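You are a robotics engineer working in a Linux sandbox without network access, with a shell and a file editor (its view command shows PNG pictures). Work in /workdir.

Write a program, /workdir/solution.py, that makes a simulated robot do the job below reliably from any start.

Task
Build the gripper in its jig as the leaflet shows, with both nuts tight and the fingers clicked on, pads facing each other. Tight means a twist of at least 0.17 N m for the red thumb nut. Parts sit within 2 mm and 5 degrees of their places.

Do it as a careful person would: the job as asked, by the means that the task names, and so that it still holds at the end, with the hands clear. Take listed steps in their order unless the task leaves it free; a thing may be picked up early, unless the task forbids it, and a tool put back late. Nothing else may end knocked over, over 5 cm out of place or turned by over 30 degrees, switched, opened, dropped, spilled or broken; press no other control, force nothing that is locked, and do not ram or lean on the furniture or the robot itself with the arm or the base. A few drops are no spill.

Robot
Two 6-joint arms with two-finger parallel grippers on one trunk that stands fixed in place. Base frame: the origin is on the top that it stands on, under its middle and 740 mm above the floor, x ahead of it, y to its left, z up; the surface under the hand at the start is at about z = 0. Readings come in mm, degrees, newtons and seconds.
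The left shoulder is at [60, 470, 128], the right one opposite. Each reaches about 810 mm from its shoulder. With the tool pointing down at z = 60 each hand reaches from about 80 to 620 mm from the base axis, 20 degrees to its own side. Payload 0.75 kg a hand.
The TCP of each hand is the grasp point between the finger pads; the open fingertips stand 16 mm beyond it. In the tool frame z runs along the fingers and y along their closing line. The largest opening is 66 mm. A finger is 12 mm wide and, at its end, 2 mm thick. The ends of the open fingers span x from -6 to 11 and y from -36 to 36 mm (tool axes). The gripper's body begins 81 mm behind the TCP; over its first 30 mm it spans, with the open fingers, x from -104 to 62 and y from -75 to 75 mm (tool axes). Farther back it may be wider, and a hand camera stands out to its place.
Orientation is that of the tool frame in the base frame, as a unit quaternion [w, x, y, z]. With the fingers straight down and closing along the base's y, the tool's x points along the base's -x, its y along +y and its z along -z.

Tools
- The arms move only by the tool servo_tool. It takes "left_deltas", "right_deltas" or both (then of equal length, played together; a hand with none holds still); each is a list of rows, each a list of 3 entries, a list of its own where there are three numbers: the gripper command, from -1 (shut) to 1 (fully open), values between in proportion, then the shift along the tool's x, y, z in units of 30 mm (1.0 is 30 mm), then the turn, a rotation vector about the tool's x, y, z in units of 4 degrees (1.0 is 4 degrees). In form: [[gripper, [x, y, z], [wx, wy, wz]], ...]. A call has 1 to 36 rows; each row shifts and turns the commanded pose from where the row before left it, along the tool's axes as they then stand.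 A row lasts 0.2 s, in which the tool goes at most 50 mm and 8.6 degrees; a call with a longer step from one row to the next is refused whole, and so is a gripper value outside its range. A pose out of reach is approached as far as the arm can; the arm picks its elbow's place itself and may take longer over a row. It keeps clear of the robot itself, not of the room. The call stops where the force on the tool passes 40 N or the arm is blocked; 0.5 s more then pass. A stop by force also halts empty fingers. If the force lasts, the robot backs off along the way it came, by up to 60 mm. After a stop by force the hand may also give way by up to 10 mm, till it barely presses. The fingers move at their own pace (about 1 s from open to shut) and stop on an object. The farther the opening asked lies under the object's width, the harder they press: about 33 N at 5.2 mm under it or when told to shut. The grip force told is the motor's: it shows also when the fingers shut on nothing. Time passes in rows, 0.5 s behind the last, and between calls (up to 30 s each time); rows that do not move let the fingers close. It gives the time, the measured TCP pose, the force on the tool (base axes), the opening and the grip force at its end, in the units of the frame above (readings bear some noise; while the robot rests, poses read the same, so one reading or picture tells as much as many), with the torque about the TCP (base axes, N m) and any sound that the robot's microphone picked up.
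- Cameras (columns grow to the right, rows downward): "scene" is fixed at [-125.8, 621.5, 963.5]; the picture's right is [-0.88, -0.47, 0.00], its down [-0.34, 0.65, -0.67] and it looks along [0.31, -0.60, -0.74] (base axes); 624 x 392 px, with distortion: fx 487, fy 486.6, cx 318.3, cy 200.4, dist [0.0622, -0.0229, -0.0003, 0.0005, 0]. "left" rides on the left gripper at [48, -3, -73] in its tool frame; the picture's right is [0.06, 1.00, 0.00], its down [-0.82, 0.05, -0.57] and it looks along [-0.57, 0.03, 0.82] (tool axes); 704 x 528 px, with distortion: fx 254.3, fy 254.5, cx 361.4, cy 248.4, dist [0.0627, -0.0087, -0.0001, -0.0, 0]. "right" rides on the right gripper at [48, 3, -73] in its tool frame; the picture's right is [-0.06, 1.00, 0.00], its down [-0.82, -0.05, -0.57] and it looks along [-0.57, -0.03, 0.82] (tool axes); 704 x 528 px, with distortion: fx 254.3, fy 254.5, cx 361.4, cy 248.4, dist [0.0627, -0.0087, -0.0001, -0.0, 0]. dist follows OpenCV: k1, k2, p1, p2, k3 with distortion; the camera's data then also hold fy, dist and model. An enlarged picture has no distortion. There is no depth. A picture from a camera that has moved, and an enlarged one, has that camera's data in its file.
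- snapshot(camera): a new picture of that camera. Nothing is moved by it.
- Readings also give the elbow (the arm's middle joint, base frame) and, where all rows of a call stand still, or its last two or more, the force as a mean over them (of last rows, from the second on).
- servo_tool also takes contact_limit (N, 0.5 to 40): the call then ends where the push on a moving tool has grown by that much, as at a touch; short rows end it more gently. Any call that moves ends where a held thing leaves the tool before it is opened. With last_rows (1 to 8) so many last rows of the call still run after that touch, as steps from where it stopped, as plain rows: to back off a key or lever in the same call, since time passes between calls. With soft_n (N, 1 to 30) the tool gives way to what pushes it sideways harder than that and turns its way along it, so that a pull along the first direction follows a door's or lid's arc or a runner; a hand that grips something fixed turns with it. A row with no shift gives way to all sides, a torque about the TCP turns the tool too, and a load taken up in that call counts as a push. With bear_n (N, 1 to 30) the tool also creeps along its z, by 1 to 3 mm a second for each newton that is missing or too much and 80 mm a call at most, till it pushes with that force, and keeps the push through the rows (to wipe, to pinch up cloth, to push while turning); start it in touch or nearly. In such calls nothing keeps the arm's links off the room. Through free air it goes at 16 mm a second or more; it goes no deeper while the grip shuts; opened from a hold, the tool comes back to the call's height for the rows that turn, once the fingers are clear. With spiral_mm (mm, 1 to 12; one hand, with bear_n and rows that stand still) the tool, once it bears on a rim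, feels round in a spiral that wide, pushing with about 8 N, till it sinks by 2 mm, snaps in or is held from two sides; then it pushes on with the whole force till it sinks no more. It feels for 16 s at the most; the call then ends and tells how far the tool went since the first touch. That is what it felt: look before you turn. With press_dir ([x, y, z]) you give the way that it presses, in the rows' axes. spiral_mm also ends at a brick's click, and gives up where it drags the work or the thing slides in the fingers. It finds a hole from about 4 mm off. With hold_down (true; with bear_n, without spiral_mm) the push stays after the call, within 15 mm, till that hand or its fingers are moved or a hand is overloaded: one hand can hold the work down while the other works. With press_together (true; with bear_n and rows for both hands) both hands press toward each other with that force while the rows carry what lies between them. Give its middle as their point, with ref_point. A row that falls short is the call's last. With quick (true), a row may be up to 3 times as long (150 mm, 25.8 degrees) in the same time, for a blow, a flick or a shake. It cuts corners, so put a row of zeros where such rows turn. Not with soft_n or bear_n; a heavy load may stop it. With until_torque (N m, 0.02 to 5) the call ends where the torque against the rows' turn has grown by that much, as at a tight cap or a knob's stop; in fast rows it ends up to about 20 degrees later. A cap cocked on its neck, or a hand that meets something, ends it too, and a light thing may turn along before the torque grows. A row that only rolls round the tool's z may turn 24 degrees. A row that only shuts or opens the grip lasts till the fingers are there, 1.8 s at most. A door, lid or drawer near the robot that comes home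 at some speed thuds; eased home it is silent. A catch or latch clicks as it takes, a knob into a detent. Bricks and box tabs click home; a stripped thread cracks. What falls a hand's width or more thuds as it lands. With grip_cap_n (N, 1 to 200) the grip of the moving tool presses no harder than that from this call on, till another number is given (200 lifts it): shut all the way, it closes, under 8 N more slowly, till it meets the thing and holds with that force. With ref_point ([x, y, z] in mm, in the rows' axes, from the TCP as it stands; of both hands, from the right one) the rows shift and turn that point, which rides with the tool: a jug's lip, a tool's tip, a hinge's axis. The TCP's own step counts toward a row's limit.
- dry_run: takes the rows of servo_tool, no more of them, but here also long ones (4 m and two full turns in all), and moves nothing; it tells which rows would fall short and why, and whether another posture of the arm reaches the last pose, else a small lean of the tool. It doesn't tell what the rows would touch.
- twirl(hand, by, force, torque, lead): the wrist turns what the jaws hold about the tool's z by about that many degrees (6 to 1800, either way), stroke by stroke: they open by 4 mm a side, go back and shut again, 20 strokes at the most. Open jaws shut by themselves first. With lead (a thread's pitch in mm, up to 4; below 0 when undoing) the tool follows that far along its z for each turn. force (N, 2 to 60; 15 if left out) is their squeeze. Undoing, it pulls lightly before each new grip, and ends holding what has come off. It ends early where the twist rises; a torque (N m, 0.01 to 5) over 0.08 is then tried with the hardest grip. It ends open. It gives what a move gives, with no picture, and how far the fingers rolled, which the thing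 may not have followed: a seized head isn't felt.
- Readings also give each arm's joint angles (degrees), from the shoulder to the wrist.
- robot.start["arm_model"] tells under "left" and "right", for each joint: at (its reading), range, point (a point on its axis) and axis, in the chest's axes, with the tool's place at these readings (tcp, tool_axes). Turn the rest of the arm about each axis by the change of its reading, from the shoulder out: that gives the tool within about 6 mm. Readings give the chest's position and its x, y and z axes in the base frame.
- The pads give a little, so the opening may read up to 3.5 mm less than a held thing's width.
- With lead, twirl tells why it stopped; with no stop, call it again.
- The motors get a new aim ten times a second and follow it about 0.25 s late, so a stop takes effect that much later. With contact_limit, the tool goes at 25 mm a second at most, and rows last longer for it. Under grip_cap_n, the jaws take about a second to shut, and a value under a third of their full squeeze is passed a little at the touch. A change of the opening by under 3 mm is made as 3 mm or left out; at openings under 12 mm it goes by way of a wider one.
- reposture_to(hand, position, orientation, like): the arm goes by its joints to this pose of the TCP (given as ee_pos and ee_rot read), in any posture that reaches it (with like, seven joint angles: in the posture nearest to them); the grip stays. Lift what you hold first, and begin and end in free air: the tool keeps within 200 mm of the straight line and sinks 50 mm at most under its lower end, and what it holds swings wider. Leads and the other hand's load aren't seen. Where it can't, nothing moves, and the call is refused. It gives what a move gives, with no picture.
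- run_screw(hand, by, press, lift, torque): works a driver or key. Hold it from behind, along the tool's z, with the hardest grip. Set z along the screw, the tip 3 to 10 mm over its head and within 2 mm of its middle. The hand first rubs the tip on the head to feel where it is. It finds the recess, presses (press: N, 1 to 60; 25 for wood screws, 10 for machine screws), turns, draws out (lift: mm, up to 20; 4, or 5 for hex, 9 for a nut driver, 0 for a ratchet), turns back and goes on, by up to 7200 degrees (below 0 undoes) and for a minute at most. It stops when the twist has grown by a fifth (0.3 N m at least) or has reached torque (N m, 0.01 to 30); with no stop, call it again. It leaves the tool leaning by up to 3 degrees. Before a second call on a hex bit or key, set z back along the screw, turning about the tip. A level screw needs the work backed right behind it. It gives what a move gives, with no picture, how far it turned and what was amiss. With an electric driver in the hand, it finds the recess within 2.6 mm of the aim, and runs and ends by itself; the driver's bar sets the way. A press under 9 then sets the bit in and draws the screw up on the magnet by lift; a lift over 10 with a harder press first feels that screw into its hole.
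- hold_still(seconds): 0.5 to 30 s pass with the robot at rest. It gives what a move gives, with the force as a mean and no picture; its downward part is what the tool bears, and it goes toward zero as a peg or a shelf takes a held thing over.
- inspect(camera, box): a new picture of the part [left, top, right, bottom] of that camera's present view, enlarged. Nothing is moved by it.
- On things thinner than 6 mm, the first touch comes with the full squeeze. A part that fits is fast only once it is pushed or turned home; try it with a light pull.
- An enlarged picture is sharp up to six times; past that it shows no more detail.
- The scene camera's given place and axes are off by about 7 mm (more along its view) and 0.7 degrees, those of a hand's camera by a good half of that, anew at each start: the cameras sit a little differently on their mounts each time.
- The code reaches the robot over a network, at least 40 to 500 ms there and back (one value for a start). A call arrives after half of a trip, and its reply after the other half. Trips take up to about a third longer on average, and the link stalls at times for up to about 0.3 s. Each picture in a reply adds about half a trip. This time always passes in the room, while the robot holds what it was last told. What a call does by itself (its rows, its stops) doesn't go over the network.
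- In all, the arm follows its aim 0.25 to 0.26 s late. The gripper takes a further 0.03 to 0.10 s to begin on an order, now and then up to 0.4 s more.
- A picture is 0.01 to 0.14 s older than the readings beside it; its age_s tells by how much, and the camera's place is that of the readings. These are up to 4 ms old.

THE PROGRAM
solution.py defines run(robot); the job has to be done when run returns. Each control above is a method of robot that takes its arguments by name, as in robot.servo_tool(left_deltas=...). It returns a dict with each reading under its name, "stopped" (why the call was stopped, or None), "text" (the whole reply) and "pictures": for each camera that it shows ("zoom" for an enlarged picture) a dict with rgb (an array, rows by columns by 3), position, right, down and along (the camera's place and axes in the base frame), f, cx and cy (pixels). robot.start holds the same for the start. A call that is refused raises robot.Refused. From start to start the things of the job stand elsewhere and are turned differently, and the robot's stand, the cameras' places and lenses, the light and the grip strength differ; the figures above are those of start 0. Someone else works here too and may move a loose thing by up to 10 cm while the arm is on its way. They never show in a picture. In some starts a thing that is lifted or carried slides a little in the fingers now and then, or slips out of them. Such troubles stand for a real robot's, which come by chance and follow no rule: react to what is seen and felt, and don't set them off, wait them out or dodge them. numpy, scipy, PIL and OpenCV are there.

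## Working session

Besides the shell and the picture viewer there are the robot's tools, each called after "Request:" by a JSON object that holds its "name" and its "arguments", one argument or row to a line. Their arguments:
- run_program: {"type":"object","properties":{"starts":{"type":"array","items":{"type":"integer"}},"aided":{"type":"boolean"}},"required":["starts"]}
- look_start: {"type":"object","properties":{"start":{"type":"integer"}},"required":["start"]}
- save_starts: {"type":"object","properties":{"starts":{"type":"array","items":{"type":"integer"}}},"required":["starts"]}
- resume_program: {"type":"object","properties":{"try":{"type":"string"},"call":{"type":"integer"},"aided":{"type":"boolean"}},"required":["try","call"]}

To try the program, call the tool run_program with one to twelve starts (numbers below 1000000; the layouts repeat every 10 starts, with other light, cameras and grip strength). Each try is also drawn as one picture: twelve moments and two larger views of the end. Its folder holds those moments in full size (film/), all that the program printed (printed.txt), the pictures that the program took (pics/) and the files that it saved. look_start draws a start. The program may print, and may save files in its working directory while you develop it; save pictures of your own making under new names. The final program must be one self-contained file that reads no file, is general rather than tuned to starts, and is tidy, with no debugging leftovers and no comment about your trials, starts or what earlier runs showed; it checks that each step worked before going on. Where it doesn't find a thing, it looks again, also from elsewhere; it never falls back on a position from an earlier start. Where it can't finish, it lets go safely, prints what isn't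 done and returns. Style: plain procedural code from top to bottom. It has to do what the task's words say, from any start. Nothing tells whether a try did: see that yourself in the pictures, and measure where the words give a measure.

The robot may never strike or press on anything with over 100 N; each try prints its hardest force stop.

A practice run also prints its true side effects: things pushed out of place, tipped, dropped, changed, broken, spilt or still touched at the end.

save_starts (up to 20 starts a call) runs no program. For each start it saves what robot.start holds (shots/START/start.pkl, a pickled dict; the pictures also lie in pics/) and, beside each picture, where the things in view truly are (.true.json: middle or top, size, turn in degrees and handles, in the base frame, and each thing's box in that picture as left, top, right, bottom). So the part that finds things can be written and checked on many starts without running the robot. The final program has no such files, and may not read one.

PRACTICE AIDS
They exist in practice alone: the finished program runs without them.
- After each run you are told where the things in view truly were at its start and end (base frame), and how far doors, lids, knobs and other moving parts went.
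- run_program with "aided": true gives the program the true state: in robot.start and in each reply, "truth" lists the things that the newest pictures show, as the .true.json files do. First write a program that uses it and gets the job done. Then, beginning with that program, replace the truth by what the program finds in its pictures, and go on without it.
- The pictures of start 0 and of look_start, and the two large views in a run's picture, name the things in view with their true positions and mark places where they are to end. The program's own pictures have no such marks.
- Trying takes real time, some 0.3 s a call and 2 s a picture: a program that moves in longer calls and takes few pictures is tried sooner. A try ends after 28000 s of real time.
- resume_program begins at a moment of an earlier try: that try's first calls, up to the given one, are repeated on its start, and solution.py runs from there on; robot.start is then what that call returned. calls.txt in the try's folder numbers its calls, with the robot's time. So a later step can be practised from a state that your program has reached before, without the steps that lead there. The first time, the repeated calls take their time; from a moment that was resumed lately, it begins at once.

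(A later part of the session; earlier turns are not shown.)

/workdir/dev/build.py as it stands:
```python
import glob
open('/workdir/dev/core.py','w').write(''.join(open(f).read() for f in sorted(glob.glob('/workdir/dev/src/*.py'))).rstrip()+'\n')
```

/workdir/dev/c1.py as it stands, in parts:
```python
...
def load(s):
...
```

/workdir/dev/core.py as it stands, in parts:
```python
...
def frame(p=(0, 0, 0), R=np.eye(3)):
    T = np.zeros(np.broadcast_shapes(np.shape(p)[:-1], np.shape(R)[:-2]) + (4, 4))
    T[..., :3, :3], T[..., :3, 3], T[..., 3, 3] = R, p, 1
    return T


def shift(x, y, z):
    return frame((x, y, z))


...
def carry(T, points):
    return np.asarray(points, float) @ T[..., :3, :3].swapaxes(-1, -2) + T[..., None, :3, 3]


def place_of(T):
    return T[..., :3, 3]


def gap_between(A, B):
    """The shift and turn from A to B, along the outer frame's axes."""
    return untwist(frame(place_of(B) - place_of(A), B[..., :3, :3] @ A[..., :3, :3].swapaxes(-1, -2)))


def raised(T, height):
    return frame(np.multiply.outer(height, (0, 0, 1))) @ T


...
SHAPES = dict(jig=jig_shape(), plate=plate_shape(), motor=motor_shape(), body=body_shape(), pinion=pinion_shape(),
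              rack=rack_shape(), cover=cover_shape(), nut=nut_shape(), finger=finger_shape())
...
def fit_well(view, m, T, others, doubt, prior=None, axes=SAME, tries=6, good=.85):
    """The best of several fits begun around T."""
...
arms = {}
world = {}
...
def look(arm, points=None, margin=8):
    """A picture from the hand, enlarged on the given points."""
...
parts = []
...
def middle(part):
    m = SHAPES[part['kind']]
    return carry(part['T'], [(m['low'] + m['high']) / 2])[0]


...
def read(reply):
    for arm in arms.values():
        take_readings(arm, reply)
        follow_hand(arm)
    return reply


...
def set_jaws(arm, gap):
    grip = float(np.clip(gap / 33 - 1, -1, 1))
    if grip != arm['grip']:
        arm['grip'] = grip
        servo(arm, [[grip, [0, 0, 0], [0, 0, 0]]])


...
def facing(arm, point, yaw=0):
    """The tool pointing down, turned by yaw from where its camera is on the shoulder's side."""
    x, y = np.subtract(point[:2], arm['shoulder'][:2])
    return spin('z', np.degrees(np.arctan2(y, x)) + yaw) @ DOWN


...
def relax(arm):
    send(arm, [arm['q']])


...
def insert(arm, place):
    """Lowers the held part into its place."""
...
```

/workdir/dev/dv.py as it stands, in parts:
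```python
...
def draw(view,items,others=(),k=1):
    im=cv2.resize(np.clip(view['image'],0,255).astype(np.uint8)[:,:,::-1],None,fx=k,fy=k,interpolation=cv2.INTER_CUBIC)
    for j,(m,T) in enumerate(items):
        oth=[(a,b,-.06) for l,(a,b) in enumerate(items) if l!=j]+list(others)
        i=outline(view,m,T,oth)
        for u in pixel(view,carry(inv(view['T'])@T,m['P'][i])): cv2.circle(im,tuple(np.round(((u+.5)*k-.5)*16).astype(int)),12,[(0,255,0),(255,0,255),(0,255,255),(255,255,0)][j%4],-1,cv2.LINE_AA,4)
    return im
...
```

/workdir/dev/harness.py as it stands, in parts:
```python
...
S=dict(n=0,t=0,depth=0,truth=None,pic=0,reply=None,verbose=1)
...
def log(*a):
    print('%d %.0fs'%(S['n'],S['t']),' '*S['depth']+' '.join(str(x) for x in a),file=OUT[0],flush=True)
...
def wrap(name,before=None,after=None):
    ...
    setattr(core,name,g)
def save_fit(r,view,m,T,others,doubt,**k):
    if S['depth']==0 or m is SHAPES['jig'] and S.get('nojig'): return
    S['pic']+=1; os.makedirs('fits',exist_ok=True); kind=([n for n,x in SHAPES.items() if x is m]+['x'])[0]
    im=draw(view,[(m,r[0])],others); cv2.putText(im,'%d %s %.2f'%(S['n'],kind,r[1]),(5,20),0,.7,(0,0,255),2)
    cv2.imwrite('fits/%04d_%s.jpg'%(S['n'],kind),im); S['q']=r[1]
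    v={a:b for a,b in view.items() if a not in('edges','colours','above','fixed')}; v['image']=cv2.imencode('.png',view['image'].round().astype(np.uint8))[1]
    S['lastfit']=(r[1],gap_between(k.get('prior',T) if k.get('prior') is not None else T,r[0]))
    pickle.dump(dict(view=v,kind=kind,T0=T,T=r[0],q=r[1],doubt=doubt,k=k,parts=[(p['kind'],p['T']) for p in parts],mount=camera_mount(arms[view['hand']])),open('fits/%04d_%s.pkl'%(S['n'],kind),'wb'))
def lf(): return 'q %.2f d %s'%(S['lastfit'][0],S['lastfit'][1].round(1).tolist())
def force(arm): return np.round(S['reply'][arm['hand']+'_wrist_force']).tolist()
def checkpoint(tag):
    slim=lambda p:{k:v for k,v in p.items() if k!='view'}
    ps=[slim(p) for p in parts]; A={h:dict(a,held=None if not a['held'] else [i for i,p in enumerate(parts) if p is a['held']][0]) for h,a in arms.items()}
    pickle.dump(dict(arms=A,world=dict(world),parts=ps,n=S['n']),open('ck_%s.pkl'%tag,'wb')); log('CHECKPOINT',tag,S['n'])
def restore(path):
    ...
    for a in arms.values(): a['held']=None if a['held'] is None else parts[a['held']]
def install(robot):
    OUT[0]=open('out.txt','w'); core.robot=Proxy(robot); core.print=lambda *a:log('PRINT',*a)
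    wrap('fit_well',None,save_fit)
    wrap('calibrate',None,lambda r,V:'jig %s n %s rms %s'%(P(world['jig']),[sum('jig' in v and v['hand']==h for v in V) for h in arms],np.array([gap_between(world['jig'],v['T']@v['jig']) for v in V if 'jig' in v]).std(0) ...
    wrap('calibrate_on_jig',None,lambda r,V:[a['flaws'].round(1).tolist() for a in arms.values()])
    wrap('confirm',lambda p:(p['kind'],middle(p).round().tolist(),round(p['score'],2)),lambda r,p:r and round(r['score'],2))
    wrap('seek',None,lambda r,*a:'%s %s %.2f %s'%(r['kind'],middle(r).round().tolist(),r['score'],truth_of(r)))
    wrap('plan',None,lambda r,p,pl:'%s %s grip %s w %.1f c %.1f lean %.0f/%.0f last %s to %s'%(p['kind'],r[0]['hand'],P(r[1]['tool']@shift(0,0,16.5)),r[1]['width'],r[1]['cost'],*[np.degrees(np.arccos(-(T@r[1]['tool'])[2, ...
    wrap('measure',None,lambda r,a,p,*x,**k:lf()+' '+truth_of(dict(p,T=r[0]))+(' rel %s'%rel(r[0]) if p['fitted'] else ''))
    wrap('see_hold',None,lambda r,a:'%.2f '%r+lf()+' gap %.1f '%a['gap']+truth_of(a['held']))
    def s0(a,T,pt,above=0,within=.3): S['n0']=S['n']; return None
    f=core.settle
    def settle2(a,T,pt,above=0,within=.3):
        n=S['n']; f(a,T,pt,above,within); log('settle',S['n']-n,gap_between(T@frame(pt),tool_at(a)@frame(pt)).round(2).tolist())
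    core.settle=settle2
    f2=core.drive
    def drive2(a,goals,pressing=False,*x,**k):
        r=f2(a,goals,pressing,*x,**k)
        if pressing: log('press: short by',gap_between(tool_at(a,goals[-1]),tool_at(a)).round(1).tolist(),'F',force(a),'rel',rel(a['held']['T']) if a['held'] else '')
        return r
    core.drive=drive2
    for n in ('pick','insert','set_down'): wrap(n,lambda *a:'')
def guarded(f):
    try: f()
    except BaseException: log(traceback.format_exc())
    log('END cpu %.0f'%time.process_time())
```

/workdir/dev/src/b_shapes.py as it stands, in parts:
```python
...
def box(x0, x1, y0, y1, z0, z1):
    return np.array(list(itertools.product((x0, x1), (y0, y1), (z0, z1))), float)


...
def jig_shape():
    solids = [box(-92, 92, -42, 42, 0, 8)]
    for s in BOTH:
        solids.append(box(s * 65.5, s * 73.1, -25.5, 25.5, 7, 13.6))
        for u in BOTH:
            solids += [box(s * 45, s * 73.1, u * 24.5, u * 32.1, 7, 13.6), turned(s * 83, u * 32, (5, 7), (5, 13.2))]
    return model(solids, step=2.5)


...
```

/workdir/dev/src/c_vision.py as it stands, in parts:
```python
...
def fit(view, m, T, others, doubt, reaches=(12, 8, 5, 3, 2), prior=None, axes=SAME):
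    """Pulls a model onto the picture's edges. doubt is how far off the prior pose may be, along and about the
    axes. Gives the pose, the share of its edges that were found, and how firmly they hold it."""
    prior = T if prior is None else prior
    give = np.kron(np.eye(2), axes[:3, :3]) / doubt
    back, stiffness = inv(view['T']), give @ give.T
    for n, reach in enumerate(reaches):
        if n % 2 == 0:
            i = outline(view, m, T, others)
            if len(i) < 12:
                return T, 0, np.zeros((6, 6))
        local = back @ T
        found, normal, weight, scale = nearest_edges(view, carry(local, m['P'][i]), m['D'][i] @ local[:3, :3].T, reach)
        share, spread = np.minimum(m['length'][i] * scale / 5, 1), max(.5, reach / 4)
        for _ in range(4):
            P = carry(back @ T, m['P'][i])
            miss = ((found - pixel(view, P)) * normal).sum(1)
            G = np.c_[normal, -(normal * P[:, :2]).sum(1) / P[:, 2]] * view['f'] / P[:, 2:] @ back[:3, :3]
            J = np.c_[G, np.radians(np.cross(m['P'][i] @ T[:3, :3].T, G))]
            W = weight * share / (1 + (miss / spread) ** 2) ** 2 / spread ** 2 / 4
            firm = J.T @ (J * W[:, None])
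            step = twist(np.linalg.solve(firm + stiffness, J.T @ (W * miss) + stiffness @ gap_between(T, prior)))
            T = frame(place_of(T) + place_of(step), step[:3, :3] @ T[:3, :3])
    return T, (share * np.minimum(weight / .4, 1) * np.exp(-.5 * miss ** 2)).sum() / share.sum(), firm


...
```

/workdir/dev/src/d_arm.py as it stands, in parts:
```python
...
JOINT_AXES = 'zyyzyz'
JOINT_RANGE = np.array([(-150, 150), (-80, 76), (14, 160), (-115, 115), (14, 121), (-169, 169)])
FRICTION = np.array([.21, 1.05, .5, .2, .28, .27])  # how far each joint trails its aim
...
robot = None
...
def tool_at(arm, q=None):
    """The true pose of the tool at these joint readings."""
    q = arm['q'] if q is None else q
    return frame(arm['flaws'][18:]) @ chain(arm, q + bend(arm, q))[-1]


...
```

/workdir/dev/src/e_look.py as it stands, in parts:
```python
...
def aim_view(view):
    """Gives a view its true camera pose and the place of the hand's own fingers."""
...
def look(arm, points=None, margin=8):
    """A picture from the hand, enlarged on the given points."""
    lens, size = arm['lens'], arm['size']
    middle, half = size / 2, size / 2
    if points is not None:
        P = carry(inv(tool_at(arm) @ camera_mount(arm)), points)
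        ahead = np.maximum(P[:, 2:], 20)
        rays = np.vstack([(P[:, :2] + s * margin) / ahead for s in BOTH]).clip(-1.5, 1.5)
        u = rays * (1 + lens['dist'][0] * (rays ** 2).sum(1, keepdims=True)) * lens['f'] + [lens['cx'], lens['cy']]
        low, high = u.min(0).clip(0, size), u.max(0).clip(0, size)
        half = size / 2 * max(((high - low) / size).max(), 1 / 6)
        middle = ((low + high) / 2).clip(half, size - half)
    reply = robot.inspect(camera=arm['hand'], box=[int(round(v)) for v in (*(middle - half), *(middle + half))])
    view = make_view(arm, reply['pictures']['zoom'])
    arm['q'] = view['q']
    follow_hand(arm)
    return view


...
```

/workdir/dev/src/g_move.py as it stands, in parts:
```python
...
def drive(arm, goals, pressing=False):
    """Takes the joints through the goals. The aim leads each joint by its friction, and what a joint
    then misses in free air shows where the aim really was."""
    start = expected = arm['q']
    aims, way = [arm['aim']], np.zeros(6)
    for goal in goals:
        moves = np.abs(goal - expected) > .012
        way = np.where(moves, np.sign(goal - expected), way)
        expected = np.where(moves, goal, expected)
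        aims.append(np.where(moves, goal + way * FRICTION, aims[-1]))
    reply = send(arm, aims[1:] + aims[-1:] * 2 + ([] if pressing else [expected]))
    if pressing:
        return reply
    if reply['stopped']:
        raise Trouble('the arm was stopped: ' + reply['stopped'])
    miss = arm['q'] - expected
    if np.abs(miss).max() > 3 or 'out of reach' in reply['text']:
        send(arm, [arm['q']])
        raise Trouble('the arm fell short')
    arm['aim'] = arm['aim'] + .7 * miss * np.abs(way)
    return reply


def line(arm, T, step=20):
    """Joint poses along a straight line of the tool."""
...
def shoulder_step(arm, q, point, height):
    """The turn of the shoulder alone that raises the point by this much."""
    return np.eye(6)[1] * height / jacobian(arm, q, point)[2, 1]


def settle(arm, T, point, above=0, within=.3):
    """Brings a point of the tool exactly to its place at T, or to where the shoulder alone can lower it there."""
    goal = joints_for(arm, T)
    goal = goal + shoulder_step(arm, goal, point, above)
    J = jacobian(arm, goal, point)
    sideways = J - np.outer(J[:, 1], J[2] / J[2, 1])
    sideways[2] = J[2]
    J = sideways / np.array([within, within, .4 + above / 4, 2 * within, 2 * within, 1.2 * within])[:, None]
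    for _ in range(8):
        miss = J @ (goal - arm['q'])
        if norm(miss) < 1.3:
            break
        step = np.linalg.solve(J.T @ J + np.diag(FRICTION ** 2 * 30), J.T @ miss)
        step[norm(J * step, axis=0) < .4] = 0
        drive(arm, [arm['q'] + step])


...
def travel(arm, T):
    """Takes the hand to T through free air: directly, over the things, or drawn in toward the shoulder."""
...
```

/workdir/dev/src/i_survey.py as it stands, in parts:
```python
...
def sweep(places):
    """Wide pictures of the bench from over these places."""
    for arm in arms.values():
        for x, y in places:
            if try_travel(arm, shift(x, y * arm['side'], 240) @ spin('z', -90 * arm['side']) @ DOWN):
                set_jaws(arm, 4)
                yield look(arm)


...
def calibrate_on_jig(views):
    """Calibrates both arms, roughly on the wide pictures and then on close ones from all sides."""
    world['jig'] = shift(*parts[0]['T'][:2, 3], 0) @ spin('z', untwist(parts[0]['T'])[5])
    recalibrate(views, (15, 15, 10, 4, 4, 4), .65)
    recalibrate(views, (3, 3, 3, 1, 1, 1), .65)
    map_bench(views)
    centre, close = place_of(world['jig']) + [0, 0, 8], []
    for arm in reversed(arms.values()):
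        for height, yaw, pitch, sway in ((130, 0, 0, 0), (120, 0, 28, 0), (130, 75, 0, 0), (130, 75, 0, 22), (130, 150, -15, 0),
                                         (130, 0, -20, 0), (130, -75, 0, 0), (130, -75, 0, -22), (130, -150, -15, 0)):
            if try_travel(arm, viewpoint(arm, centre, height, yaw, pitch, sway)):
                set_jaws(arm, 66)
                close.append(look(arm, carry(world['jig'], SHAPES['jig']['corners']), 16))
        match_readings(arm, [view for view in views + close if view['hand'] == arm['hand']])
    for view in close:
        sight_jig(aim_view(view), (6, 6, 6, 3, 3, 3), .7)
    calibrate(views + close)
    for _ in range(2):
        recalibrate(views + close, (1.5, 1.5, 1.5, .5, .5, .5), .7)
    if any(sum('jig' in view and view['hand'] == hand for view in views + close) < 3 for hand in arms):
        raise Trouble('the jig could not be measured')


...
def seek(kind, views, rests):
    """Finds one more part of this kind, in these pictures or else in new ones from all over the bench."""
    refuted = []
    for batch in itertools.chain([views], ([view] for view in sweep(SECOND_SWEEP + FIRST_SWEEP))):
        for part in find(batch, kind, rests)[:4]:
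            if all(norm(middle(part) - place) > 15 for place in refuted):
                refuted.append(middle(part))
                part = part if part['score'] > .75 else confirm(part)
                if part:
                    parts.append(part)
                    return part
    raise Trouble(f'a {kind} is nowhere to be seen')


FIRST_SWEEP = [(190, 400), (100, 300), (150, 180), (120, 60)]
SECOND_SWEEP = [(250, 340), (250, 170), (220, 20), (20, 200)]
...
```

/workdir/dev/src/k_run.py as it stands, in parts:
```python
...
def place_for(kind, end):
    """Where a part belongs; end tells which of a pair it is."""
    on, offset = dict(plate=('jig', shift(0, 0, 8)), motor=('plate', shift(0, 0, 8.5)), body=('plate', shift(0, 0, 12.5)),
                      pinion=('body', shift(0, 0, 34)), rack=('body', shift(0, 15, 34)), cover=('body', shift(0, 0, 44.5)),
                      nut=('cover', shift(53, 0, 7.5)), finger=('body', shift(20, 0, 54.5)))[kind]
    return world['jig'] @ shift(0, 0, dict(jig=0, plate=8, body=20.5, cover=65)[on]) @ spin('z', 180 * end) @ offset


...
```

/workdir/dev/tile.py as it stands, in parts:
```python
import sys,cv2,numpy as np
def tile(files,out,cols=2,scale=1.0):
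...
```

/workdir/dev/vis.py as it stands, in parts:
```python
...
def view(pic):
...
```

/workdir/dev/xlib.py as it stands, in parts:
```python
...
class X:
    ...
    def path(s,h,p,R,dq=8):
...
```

View /workdir/v/a.png

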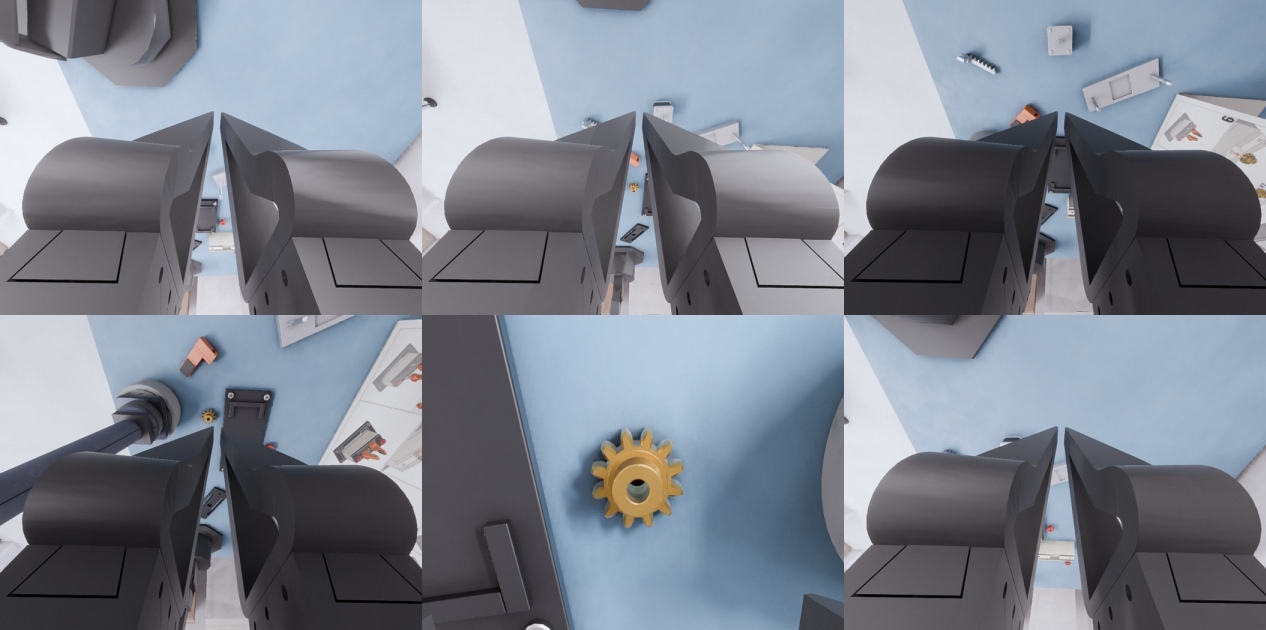

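```bash
cd /workdir/dev; python - <<'EOF'
p='/workdir/dev/src/c_vision.py'; s=open(p).read()
s=s.replace("""    for n, reach in enumerate(reaches):
""","""    grain = max(1, view['f'] / norm(carry(back @ T, m['P']), axis=1).mean() / 3)  # the models are good to 1/3 mm
    for n, reach in enumerate(np.multiply(reaches, grain)):
""").replace("max(.5, reach / 4)","reach / 4").replace("np.exp(-.5 * miss ** 2)","np.exp(-.5 * (miss / grain) ** 2)")
open(p,'w').write(s)
p='/workdir/dev/src/e_look.py'; s=open(p).read()
s=s.replace("max(((high - low) / size).max(), 1 / 6)","np.clip(((high - low) / size).max(), max(lens['f'] / ahead.mean() / 7, 1 / 6), 1)")
open(p,'w').write(s)
p='/workdir/dev/src/i_survey.py'; s=open(p).read()
s=s.replace("set_jaws(arm, 4)","set_jaws(arm, 66)").replace("FIRST_SWEEP = [(190, 400), (100, 300), (150, 180), (120, 60)]","FIRST_SWEEP = [(220, 390), (100, 290), (150, 170), (120, 50)]")
s=s.replace("""            if all(norm(middle(part) - place) > 15 for place in refuted):""","""            if part['score'] > .75 or all(norm(middle(part) - place) > 15 for place in refuted):""")
open(p,'w').write(s)
p='/workdir/dev/harness.py'; s=open(p).read()
a=s.index("def save_fit"); b=s.index("def lf()")
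s=s[:a]+'''def overlay(view,m,T,others,q,tag=''):
    os.makedirs('fits',exist_ok=True); kind=([n for n,x in SHAPES.items() if x is m]+['x'])[0]
    im=draw(view,[(m,T)],others); cv2.putText(im,'%d %s %.2f'%(view['n'],kind,q),(5,20),0,.7,(0,0,255),2)
    cv2.imwrite('fits/%04d_%s%s.jpg'%(view['n'],kind,tag),im)
def save_fit(r,view,m,T,others,doubt,**k):
    if m is not SHAPES['jig']: overlay(view,m,r[0],others,r[1])
    S['lastfit']=(r[1],gap_between(k.get('prior',T) if k.get('prior') is not None else T,r[0]))
def save_view(view,arm,*a):
    os.makedirs('views',exist_ok=True); view['n']=S['n']
    v={a:b for a,b in view.items() if a not in('edges','colours','above','fixed')}; v['image']=cv2.imencode('.png',view['image'].round().astype(np.uint8))[1]
    pickle.dump(dict(view=v,truth=S['truth'],state=state(False)),open('views/%04d.pkl'%S['n'],'wb'))
def load_view(run,n):
    d=pickle.load(open('/workdir/runs/%s/views/%04d.pkl'%(run,n),'rb')); set_state(d['state']); v=d['view']; S['truth']=d['truth']
    v['image']=cv2.imdecode(v['image'],1).astype(np.float32); v['edges']={}; return aim_view(v)
def state(full=True):
    slim=lambda p:{k:v for k,v in p.items() if k!='view'}
    A={h:dict(a,held=None if not a['held'] else [i for i,p in enumerate(parts) if p is a['held']][0]) for h,a in arms.items()}
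    return dict(arms=A,world={k:v for k,v in world.items() if full or np.size(v)<100},parts=[slim(p) for p in parts],n=S['n'])
def set_state(d):
    parts[:]=d['parts']; world.update(d['world']); arms.update(d['arms']); S['n']=d['n']
    for a in arms.values(): a['held']=None if a['held'] is None else parts[a['held']]
'''+s[b:]
a=s.index("def checkpoint"); b=s.index("def install")
s=s[:a]+'''def checkpoint(tag):
    pickle.dump(state(),open('ck_%s.pkl'%tag,'wb')); log('CHECKPOINT',tag,S['n'])
def restore(path): set_state(pickle.load(open(path,'rb')))
'''+s[b:]
s=s.replace("    wrap('fit_well',None,save_fit)\n","    wrap('fit_well',None,save_fit); wrap('look',None,save_view)\n")
s=s.replace("lambda r,V:[a['flaws'].round(1).tolist() for a in arms.values()])","lambda r,V:[a['flaws'][[0,1,2,3,4,5,12,13,14]].round(1).tolist() for a in arms.values()])")
s=s.replace("    wrap('calibrate',None,lambda r,V:'jig","    if S['verbose']>1: wrap('calibrate',None,lambda r,V:'jig")
open(p,'w').write(s)
EOF
python build.py; cd ..; cat > dev/o.sh <<'EOF'
#!/bin/bash
# o.sh RUN [from-line] : shows a run's log
cut -c1-${3:-230} /workdir/runs/$1/out.txt | tail -n +${2:-1}
EOF
chmod +x dev/o.sh
```

```text
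(no output)
```

Request:
{"name": "run_program", "arguments": {
  "starts": [0],
  "aided": true
}}

```text
start 0: the program ran to its end; ended at 246 s after 140 calls; force stops 0; side effects: gr motor is still touched; picture: runs/014_start0/film.png
truly, at the start (base frame, mm): mounting plate middle [264.0, 153.0, 36.0], turned 24.0 degrees; gripper motor middle [152.0, 218.0, 28.0], turned 4.0 degrees; gripper body middle [258.0, -181.0, 22.0], turned 180.0 degrees; brass pinion middle [104.0, -9.0, 10.0], turned -82.0 degrees; slotted cover middle [113.0, -267.0, 4.0], turned -120.0 degrees; toothed rack middle [20.0, 181.0, 16.0], turned -27.0 degrees; toothed rack middle [6.0, -165.0, 16.0], turned 57.0 degrees; red thumb nut middle [313.0, -299.0, 7.0], turned -98.0 degrees; gripper finger middle [-8.0, -246.0, 6.0], turned 170.0 degrees; red thumb nut middle [238.0, -75.0, 7.0], turned -178.0 degrees; gripper finger middle [85.0, 80.0, 6.0], turned -131.0 degrees; gripper leaflet middle [468.0, -69.0, 133.0], turned -92.0 degrees
truly, at the end (base frame, mm): mounting plate middle [175.0, -50.0, 46.0], turned 90.0 degrees; gripper motor middle [180.0, -55.0, 120.0], turned 90.0 degrees; gripper body middle [258.0, -181.0, 22.0], turned 180.0 degrees; brass pinion middle [104.0, -9.0, 10.0], turned -82.0 degrees; slotted cover middle [113.0, -267.0, 4.0], turned -120.0 degrees; toothed rack middle [20.0, 181.0, 16.0], turned -27.0 degrees; toothed rack middle [6.0, -165.0, 16.0], turned 57.0 degrees; red thumb nut middle [313.0, -299.0, 7.0], turned -98.0 degrees; gripper finger middle [-8.0, -246.0, 6.0], turned 170.0 degrees; red thumb nut middle [238.0, -75.0, 7.0], turned -178.0 degrees; gripper finger middle [85.0, 80.0, 6.0],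 turned -131.0 degrees; gripper leaflet middle [468.0, -69.0, 133.0], turned -92.0 degrees
```

```bash
cd /workdir; dev/o.sh 014_start0
```

```text
70 94s calibrate_on_jig -> [[-0.9, -0.0, -0.5, 0.8, -0.5, 0.6, -0.5, 1.7, 5.0], [-1.1, -0.5, 0.3, 2.0, 0.5, -1.9, 1.2, -1.9, -3.1]] cpu 26
70 94s seek -> body [257.0, -182.0, 22.0] 0.94 est-truth [-0.9 -0.5 -0.1] yaw 180.0 tilt 0 cpu 3
70 94s seek -> plate [267.0, 153.0, 36.0] 0.91 est-truth [2.6 0.4 0.1] yaw 24.0 tilt 0 cpu 3
70 94s seek -> cover [111.0, -267.0, 4.0] 0.81 est-truth [-1.7  0.4 -0.5] yaw -120.0 tilt 0 cpu 4
70 94s seek -> finger [87.0, 83.0, 6.0] 0.83 est-truth [2.2 2.6 0. ] yaw -131.0 tilt 103 cpu 3
70 94s seek -> finger [-8.0, -245.0, 6.0] 0.86 est-truth [-0.3  1.1 -0. ] yaw 170.0 tilt 103 
70 94s seek -> motor [154.0, 219.0, 27.0] 0.89 est-truth [ 2.3  0.6 -0.6] yaw 4.0 tilt 0 
70 94s  confirm ('pinion', [106.0, -8.0, 10.0], np.float64(0.7))
75 134s  confirm -> 0.71 
75 134s seek -> pinion [105.0, -8.0, 10.0] 0.71 est-truth [ 1.3  0.7 -0. ] yaw -82.0 tilt 0 
75 134s seek -> nut [312.0, -300.0, 7.0] 0.84 est-truth [-1.3 -1.  -0. ] yaw -98.0 tilt 0 
75 134s seek -> nut [237.0, -73.0, 7.0] 0.91 est-truth [-0.6  1.8 -0. ] yaw -178.0 tilt 0 
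75 134s  confirm ('rack', [23.0, 183.0, 16.0], np.float64(0.74))
80 148s  confirm -> 0.7 
80 148s seek -> rack [23.0, 183.0, 15.0] 0.70 est-truth [ 3.4  2.4 -0.6] yaw -27.0 tilt 0 cpu 6
80 148s  confirm ('rack', [6.0, -161.0, 16.0], np.float64(0.71))
85 162s  confirm -> 0.77 
85 162s seek -> rack [6.0, -163.0, 16.0] 0.77 est-truth [-0.3  2.   0.1] yaw 57.0 tilt 0 cpu 6
85 162s CHECKPOINT survey 85
85 162s plan -> plate left grip [-0.0, 0.0, 7.0, 0.0, 180.0, 0.0] w 48.0 c 1.6 lean 0/0 last True to [175.7, -49.8, 8.0, -0.0, -0.0, -90.5] cpu 4
85 162s pick 
90 175s  measure -> q 0.89 d [-0.3, 0.3, -0.2, 0.2, -0.3, 0.2] est-truth [ 2.1  0.5 -0. ] yaw 24.0 tilt 0 
95 181s  measure -> q 0.92 d [0.0, -0.0, 0.3, 0.2, -0.0, -0.1] est-truth [2.1 0.4 0.3] yaw 24.0 tilt 0 
97 184s  settle 2 [0.55, 0.1, 0.21, -0.51, -0.27, 0.15]
101 190s  see_hold -> 0.61 q 0.90 d [-0.1, 0.2, -0.0, -0.3, 0.0, -0.0] gap 47.7 est-truth [ 1.  -0.4 -0.3] yaw 24.0 tilt 1 
101 190s insert 
104 193s  see_hold -> 0.54 q 0.87 d [0.1, 0.4, 0.2, 0.2, 0.0, 0.1] gap 47.7 est-truth [ 0.3  0.5 -1.1] yaw 90.0 tilt 0 
113 206s  settle 8 [-0.17, 0.89, 4.16, 0.38, -0.02, 0.01]
114 206s  see_hold -> 0.05 q 0.89 d [-0.0, -0.0, 0.0, -0.0, -0.0, -0.0] gap 47.7 est-truth [ 0.5  0.9 -0.8] yaw 90.0 tilt 0 
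115 208s  press: short by [0.9, -1.6, 2.4, -0.8, -0.2, -0.0] F [2.0, -4.0, 2.0] rel [0.77, -0.29, 11.94, -0.7, -0.05, 179.99]
116 210s  press: short by [-0.0, 0.1, 4.9, -0.4, -0.1, -0.0] F [3.0, -8.0, 14.0] rel [-0.01, -0.04, 8.88, 0.57, 0.2, 179.97]
117 211s  press: short by [-0.0, 0.0, 5.9, -0.5, -0.1, -0.0] F [-2.0, 10.0, 8.0] rel [-0.18, -0.04, 8.89, 0.83, 0.2, 179.97]
121 216s measure -> q 0.89 d [-0.0, -0.4, 1.6, 0.2, -0.3, 0.0] est-truth [ 0.5 -0.3 -0.4] yaw 90.0 tilt 0 rel [-0.37, 0.04, 9.64, 0.32, -0.47, -180.0] 
121 216s CHECKPOINT 0 121
121 216s plan -> motor left grip [0.0, 0.0, 21.0, 0.0, 180.0, 0.0] w 35.0 c 0.7 lean 0/0 last True to [175.7, -49.8, 16.5, -0.0, -0.0, -90.5] cpu 3
121 216s pick 
125 225s  measure -> q 0.95 d [0.0, 0.7, -1.6, 0.2, -0.6, -0.0] est-truth [ 2.1  1.1 -2.1] yaw 4.0 tilt 0 
130 231s  measure -> q 0.93 d [-0.1, 0.6, 0.2, 0.1, -0.0, 0.1] est-truth [ 1.9  1.7 -1.9] yaw 4.0 tilt 0 
132 234s  settle 2 [0.12, -0.38, -0.02, -0.81, -0.0, -0.06]
136 240s  see_hold -> 0.40 q 0.94 d [-0.3, 0.2, 0.1, -0.1, 0.1, -0.0] gap 34.8 est-truth [ 2.8  0.3 -0.9] yaw 4.0 tilt 0 
136 240s insert 
140 246s  insert TROUBLE the arm fell short
140 246s Traceback (most recent call last):
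  File "/workdir/dev/harness.py", line 101, in guarded
    try: f()
         ~^^
  File "solution.py", line 7, in main
    core.fit_part(kind,end); checkpoint(str(i))
    ~~~~~~~~~~~~~^^^^^^^^^^
  File "/workdir/dev/core.py", line 1387, in fit_part
    insert(arm, target)
    ~~~~~~^^^^^^^^^^^^^
  File "/workdir/dev/harness.py", line 42, in g
    try: r=f(*a,**k)
           ~^^^^^^^^
  File "/workdir/dev/core.py", line 1347, in insert
    travel(arm, raised(place @ inv(arm['hold']), entry + 20))
    ~~~~~~^^^^^^^^^^^^^^^^^^^^^^^^^^^^^^^^^^^^^^^^^^^^^^^^^^^
  File "/workdir/dev/core.py", line 898, in travel
    drive(arm, between(arm, arm['q'], corner))
    ~~~~~^^^^^^^^^^^^^^^^^^^^^^^^^^^^^^^^^^^^^
  File "/workdir/dev/harness.py", line 95, in drive2
    r=f2(a,goals,pressing,*x,**k)
  File "/workdir/dev/core.py", line 778, in drive
    raise Trouble('the arm fell short')
core.Trouble: the arm fell short

140 246s END cpu 77
```

```bash
cd /workdir; ls runs/014_start0/fits; python dev/tile.py v/a.png 3 .66 runs/014_start0/fits/{0090,0095,0114,0121}_plate.jpg runs/014_start0/fits/{0125,0136}_motor.jpg
```

```text
0090_plate.jpg
0095_plate.jpg
0101_plate.jpg
0104_plate.jpg
0114_plate.jpg
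0121_plate.jpg
0125_motor.jpg
0130_motor.jpg
0136_motor.jpg
```

View /workdir/v/a.png

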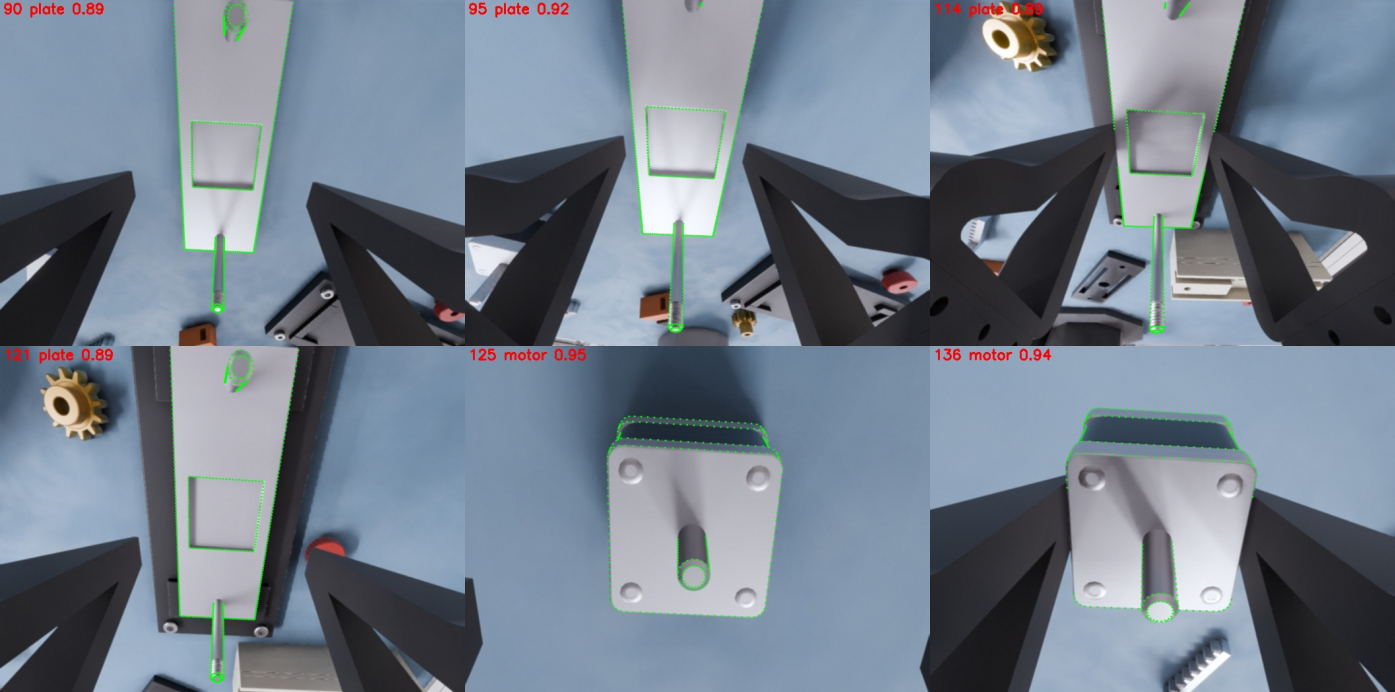

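```bash
cd /workdir/dev; ls ../runs/014_start0/views | tr '\n' ' '; cat > c7.py <<'EOF'
from harness import *
from tile import tile
d=pickle.load(open('../runs/014_start0/ck_survey.pkl','rb'))
ims=[]
for n in (30,36,39,42):
    try: v=load_view('014_start0',n)
    except Exception as e: continue
    set_state(d); aim_view(v)
    T,q,_=fit_well(v,SHAPES['jig'],world['jig'],v['fixed'],(1.5,1.5,1.5,.5,.5,.5)); print(n,q)
    v2=dict(v,image=255*(v['image']/255)**.5)
    ims.append(draw(v2,[(SHAPES['jig'],T)],v['fixed']))
tile(ims,'/workdir/v/a.png',2,1)
EOF
python c7.py
```

```text
0003.pkl 0006.pkl 0009.pkl 0012.pkl 0017.pkl 0020.pkl 0023.pkl 0026.pkl 0029.pkl 0032.pkl 0035.pkl 0038.pkl 0041.pkl 0044.pkl 0047.pkl 0050.pkl 0055.pkl 0058.pkl 0061.pkl 0064.pkl 0067.pkl 0070.pkl 0075.pkl 0080.pkl 0085.pkl 0090.pkl 0095.pkl 0101.pkl 0104.pkl 0114.pkl 0121.pkl 0125.pkl 0130.pkl 0136.pkl Traceback (most recent call last):
  File "/workdir/dev/c7.py", line 12, in <module>
    tile(ims,'/workdir/v/a.png',2,1)
    ~~~~^^^^^^^^^^^^^^^^^^^^^^^^^^^^
  File "/workdir/dev/tile.py", line 5, in tile
    h=max(i.shape[0] for i in ims); w=max(i.shape[1] for i in ims)
ValueError: max() iterable argument is empty
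```

```bash
cd /workdir/dev; sed -i 's/(30,36,39,42)/(32,38,41,47)/' c7.py; python c7.py
```

```text
32 0.8587099916826684
38 0.803440272103951
41 0.8644389091289201
47 0.9092824061074395
```

View /workdir/v/a.png

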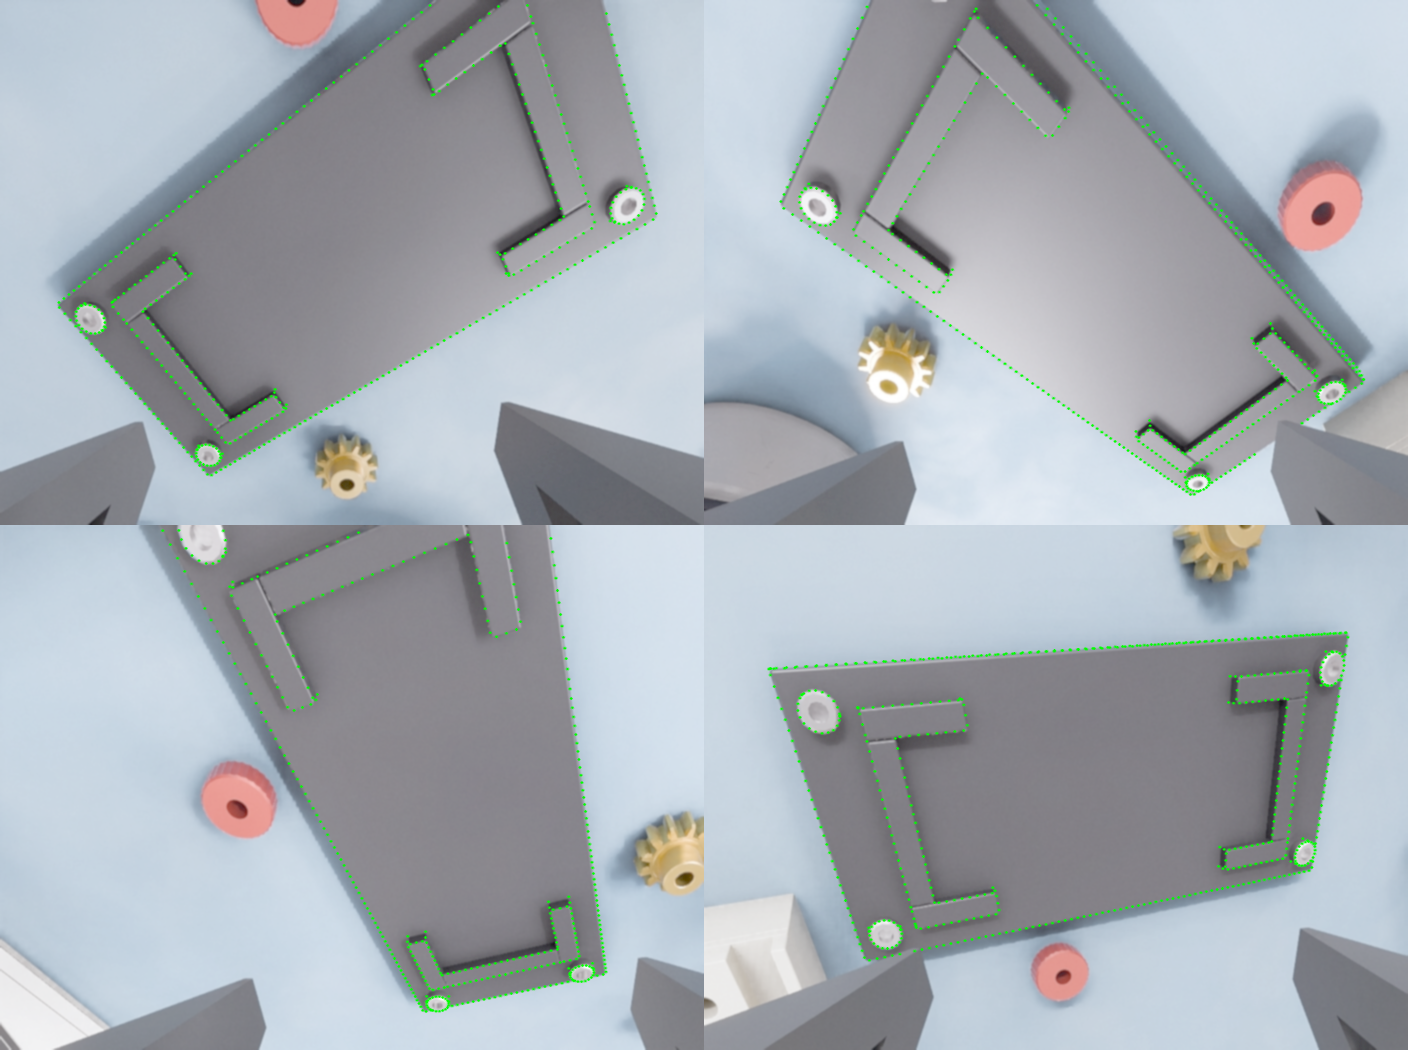

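```bash
cd /workdir/dev; python - <<'EOF'
p='/workdir/dev/src/b_shapes.py'; s=open(p).read()
s=s.replace("[box(-92, 92, -42, 42, 0, 8)]","[box(-92, 92, -42, 42, 0, 9.7)]").replace("7, 13.6)","9, 15.3)").replace("(5, 7), (5, 13.2)","(5, 9), (5, 14.9)")
open(p,'w').write(s)
p='/workdir/dev/src/g_move.py'; s=open(p).read()
s=s.replace("if np.abs(miss).max() > 3 or 'out of reach' in reply['text']:","if norm(place_of(tool_at(arm)) - place_of(tool_at(arm, expected))) > 25 or 'out of reach' in reply['text']:")
s=s.replace("        drive(arm, [arm['q'] + step])","        if not step.any():\n            break\n        drive(arm, [arm['q'] + step])")
open(p,'w').write(s)
p='/workdir/dev/src/d_arm.py'; s=open(p).read()
s=s.replace("(14, 160)","(17, 160)")
open(p,'w').write(s)
p='/workdir/dev/src/k_run.py'; s=open(p).read()
s=s.replace("shift(0, 0, 8))","shift(0, 0, 10))").replace("plate=8, body=20.5, cover=65","plate=10, body=22.5, cover=67")
open(p,'w').write(s)
EOF
python build.py; cat > ../solution.py <<'EOF'
import sys; sys.path.insert(0,'/workdir/dev')
from harness import *
def main():
    restore('/workdir/runs/014_start0/ck_survey.pkl')
    f=core.drive
    def d2(a,goals,pressing=False):
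        q0=a['q']; r=f(a,goals,pressing); log('  want',(goals[-1]-q0).round(2).tolist(),'miss',(a['q']-goals[-1]).round(2).tolist()); return r
    core.drive=d2
    arm=arms['right']; rng=np.random.default_rng(0)
    for k in range(4):
        p=[176,-50,110]+rng.normal(size=3)*[15,15,5]
        T=frame(p)@facing(arm,p,rng.normal()*30)
        core.travel(arm,raised(T,25)); core.drive(arm,line(arm,raised(T,5),8))
        core.settle(arm,T,(0,0,20),3.5,.25)
        q=arm['q']; core.look(arm); log('look dq',(arm['q']-q).round(2).tolist())
        core.drive(arm,[arm['q']+shoulder_step(arm,arm['q'],(0,0,20),-t) for t in (2,4)],True)
        log('end',gap_between(T@shift(0,0,20),tool_at(arm)@shift(0,0,20)).round(2).tolist())
        core.read(core.robot.hold_still(seconds=2)); log('later',gap_between(T@shift(0,0,20),tool_at(arm)@shift(0,0,20)).round(2).tolist())
        core.relax(arm)
def run(robot):
    install(robot); guarded(main)
EOF
```

```text
(no output)
```

Request:
{"name": "resume_program", "arguments": {
  "try": "014_start0",
  "call": 85,
  "aided": true
}}

```text
start 0: the program ran to its end; ended at 246 s after 62 calls; force stops 0; side effects: none; picture: runs/015_start0/film.png
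truly, at the start (base frame, mm): mounting plate middle [264.0, 153.0, 36.0], turned 24.0 degrees; gripper motor middle [152.0, 218.0, 28.0], turned 4.0 degrees; gripper body middle [258.0, -181.0, 22.0], turned 180.0 degrees; brass pinion middle [104.0, -9.0, 10.0], turned -82.0 degrees; slotted cover middle [113.0, -267.0, 4.0], turned -120.0 degrees; toothed rack middle [20.0, 181.0, 16.0], turned -27.0 degrees; toothed rack middle [6.0, -165.0, 16.0], turned 57.0 degrees; red thumb nut middle [313.0, -299.0, 7.0], turned -98.0 degrees; gripper finger middle [-8.0, -246.0, 6.0], turned 170.0 degrees; red thumb nut middle [238.0, -75.0, 7.0], turned -178.0 degrees; gripper finger middle [85.0, 80.0, 6.0], turned -131.0 degrees; gripper leaflet middle [468.0, -69.0, 133.0], turned -92.0 degrees
truly, at the end (base frame, mm): mounting plate middle [264.0, 153.0, 36.0], turned 24.0 degrees; gripper motor middle [152.0, 218.0, 28.0], turned 4.0 degrees; gripper body middle [258.0, -181.0, 22.0], turned 180.0 degrees; brass pinion middle [104.0, -9.0, 10.0], turned -82.0 degrees; slotted cover middle [113.0, -267.0, 4.0], turned -120.0 degrees; toothed rack middle [20.0, 181.0, 16.0], turned -27.0 degrees; toothed rack middle [6.0, -165.0, 16.0], turned 57.0 degrees; red thumb nut middle [313.0, -299.0, 7.0], turned -98.0 degrees; gripper finger middle [-8.0, -246.0, 6.0], turned 170.0 degrees; red thumb nut middle [238.0, -75.0, 7.0], turned -178.0 degrees; gripper finger middle [85.0, 80.0, 6.0], turned -131.0 degrees; gripper leaflet middle [468.0, -69.0, 133.0], turned -92.0 degrees
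```

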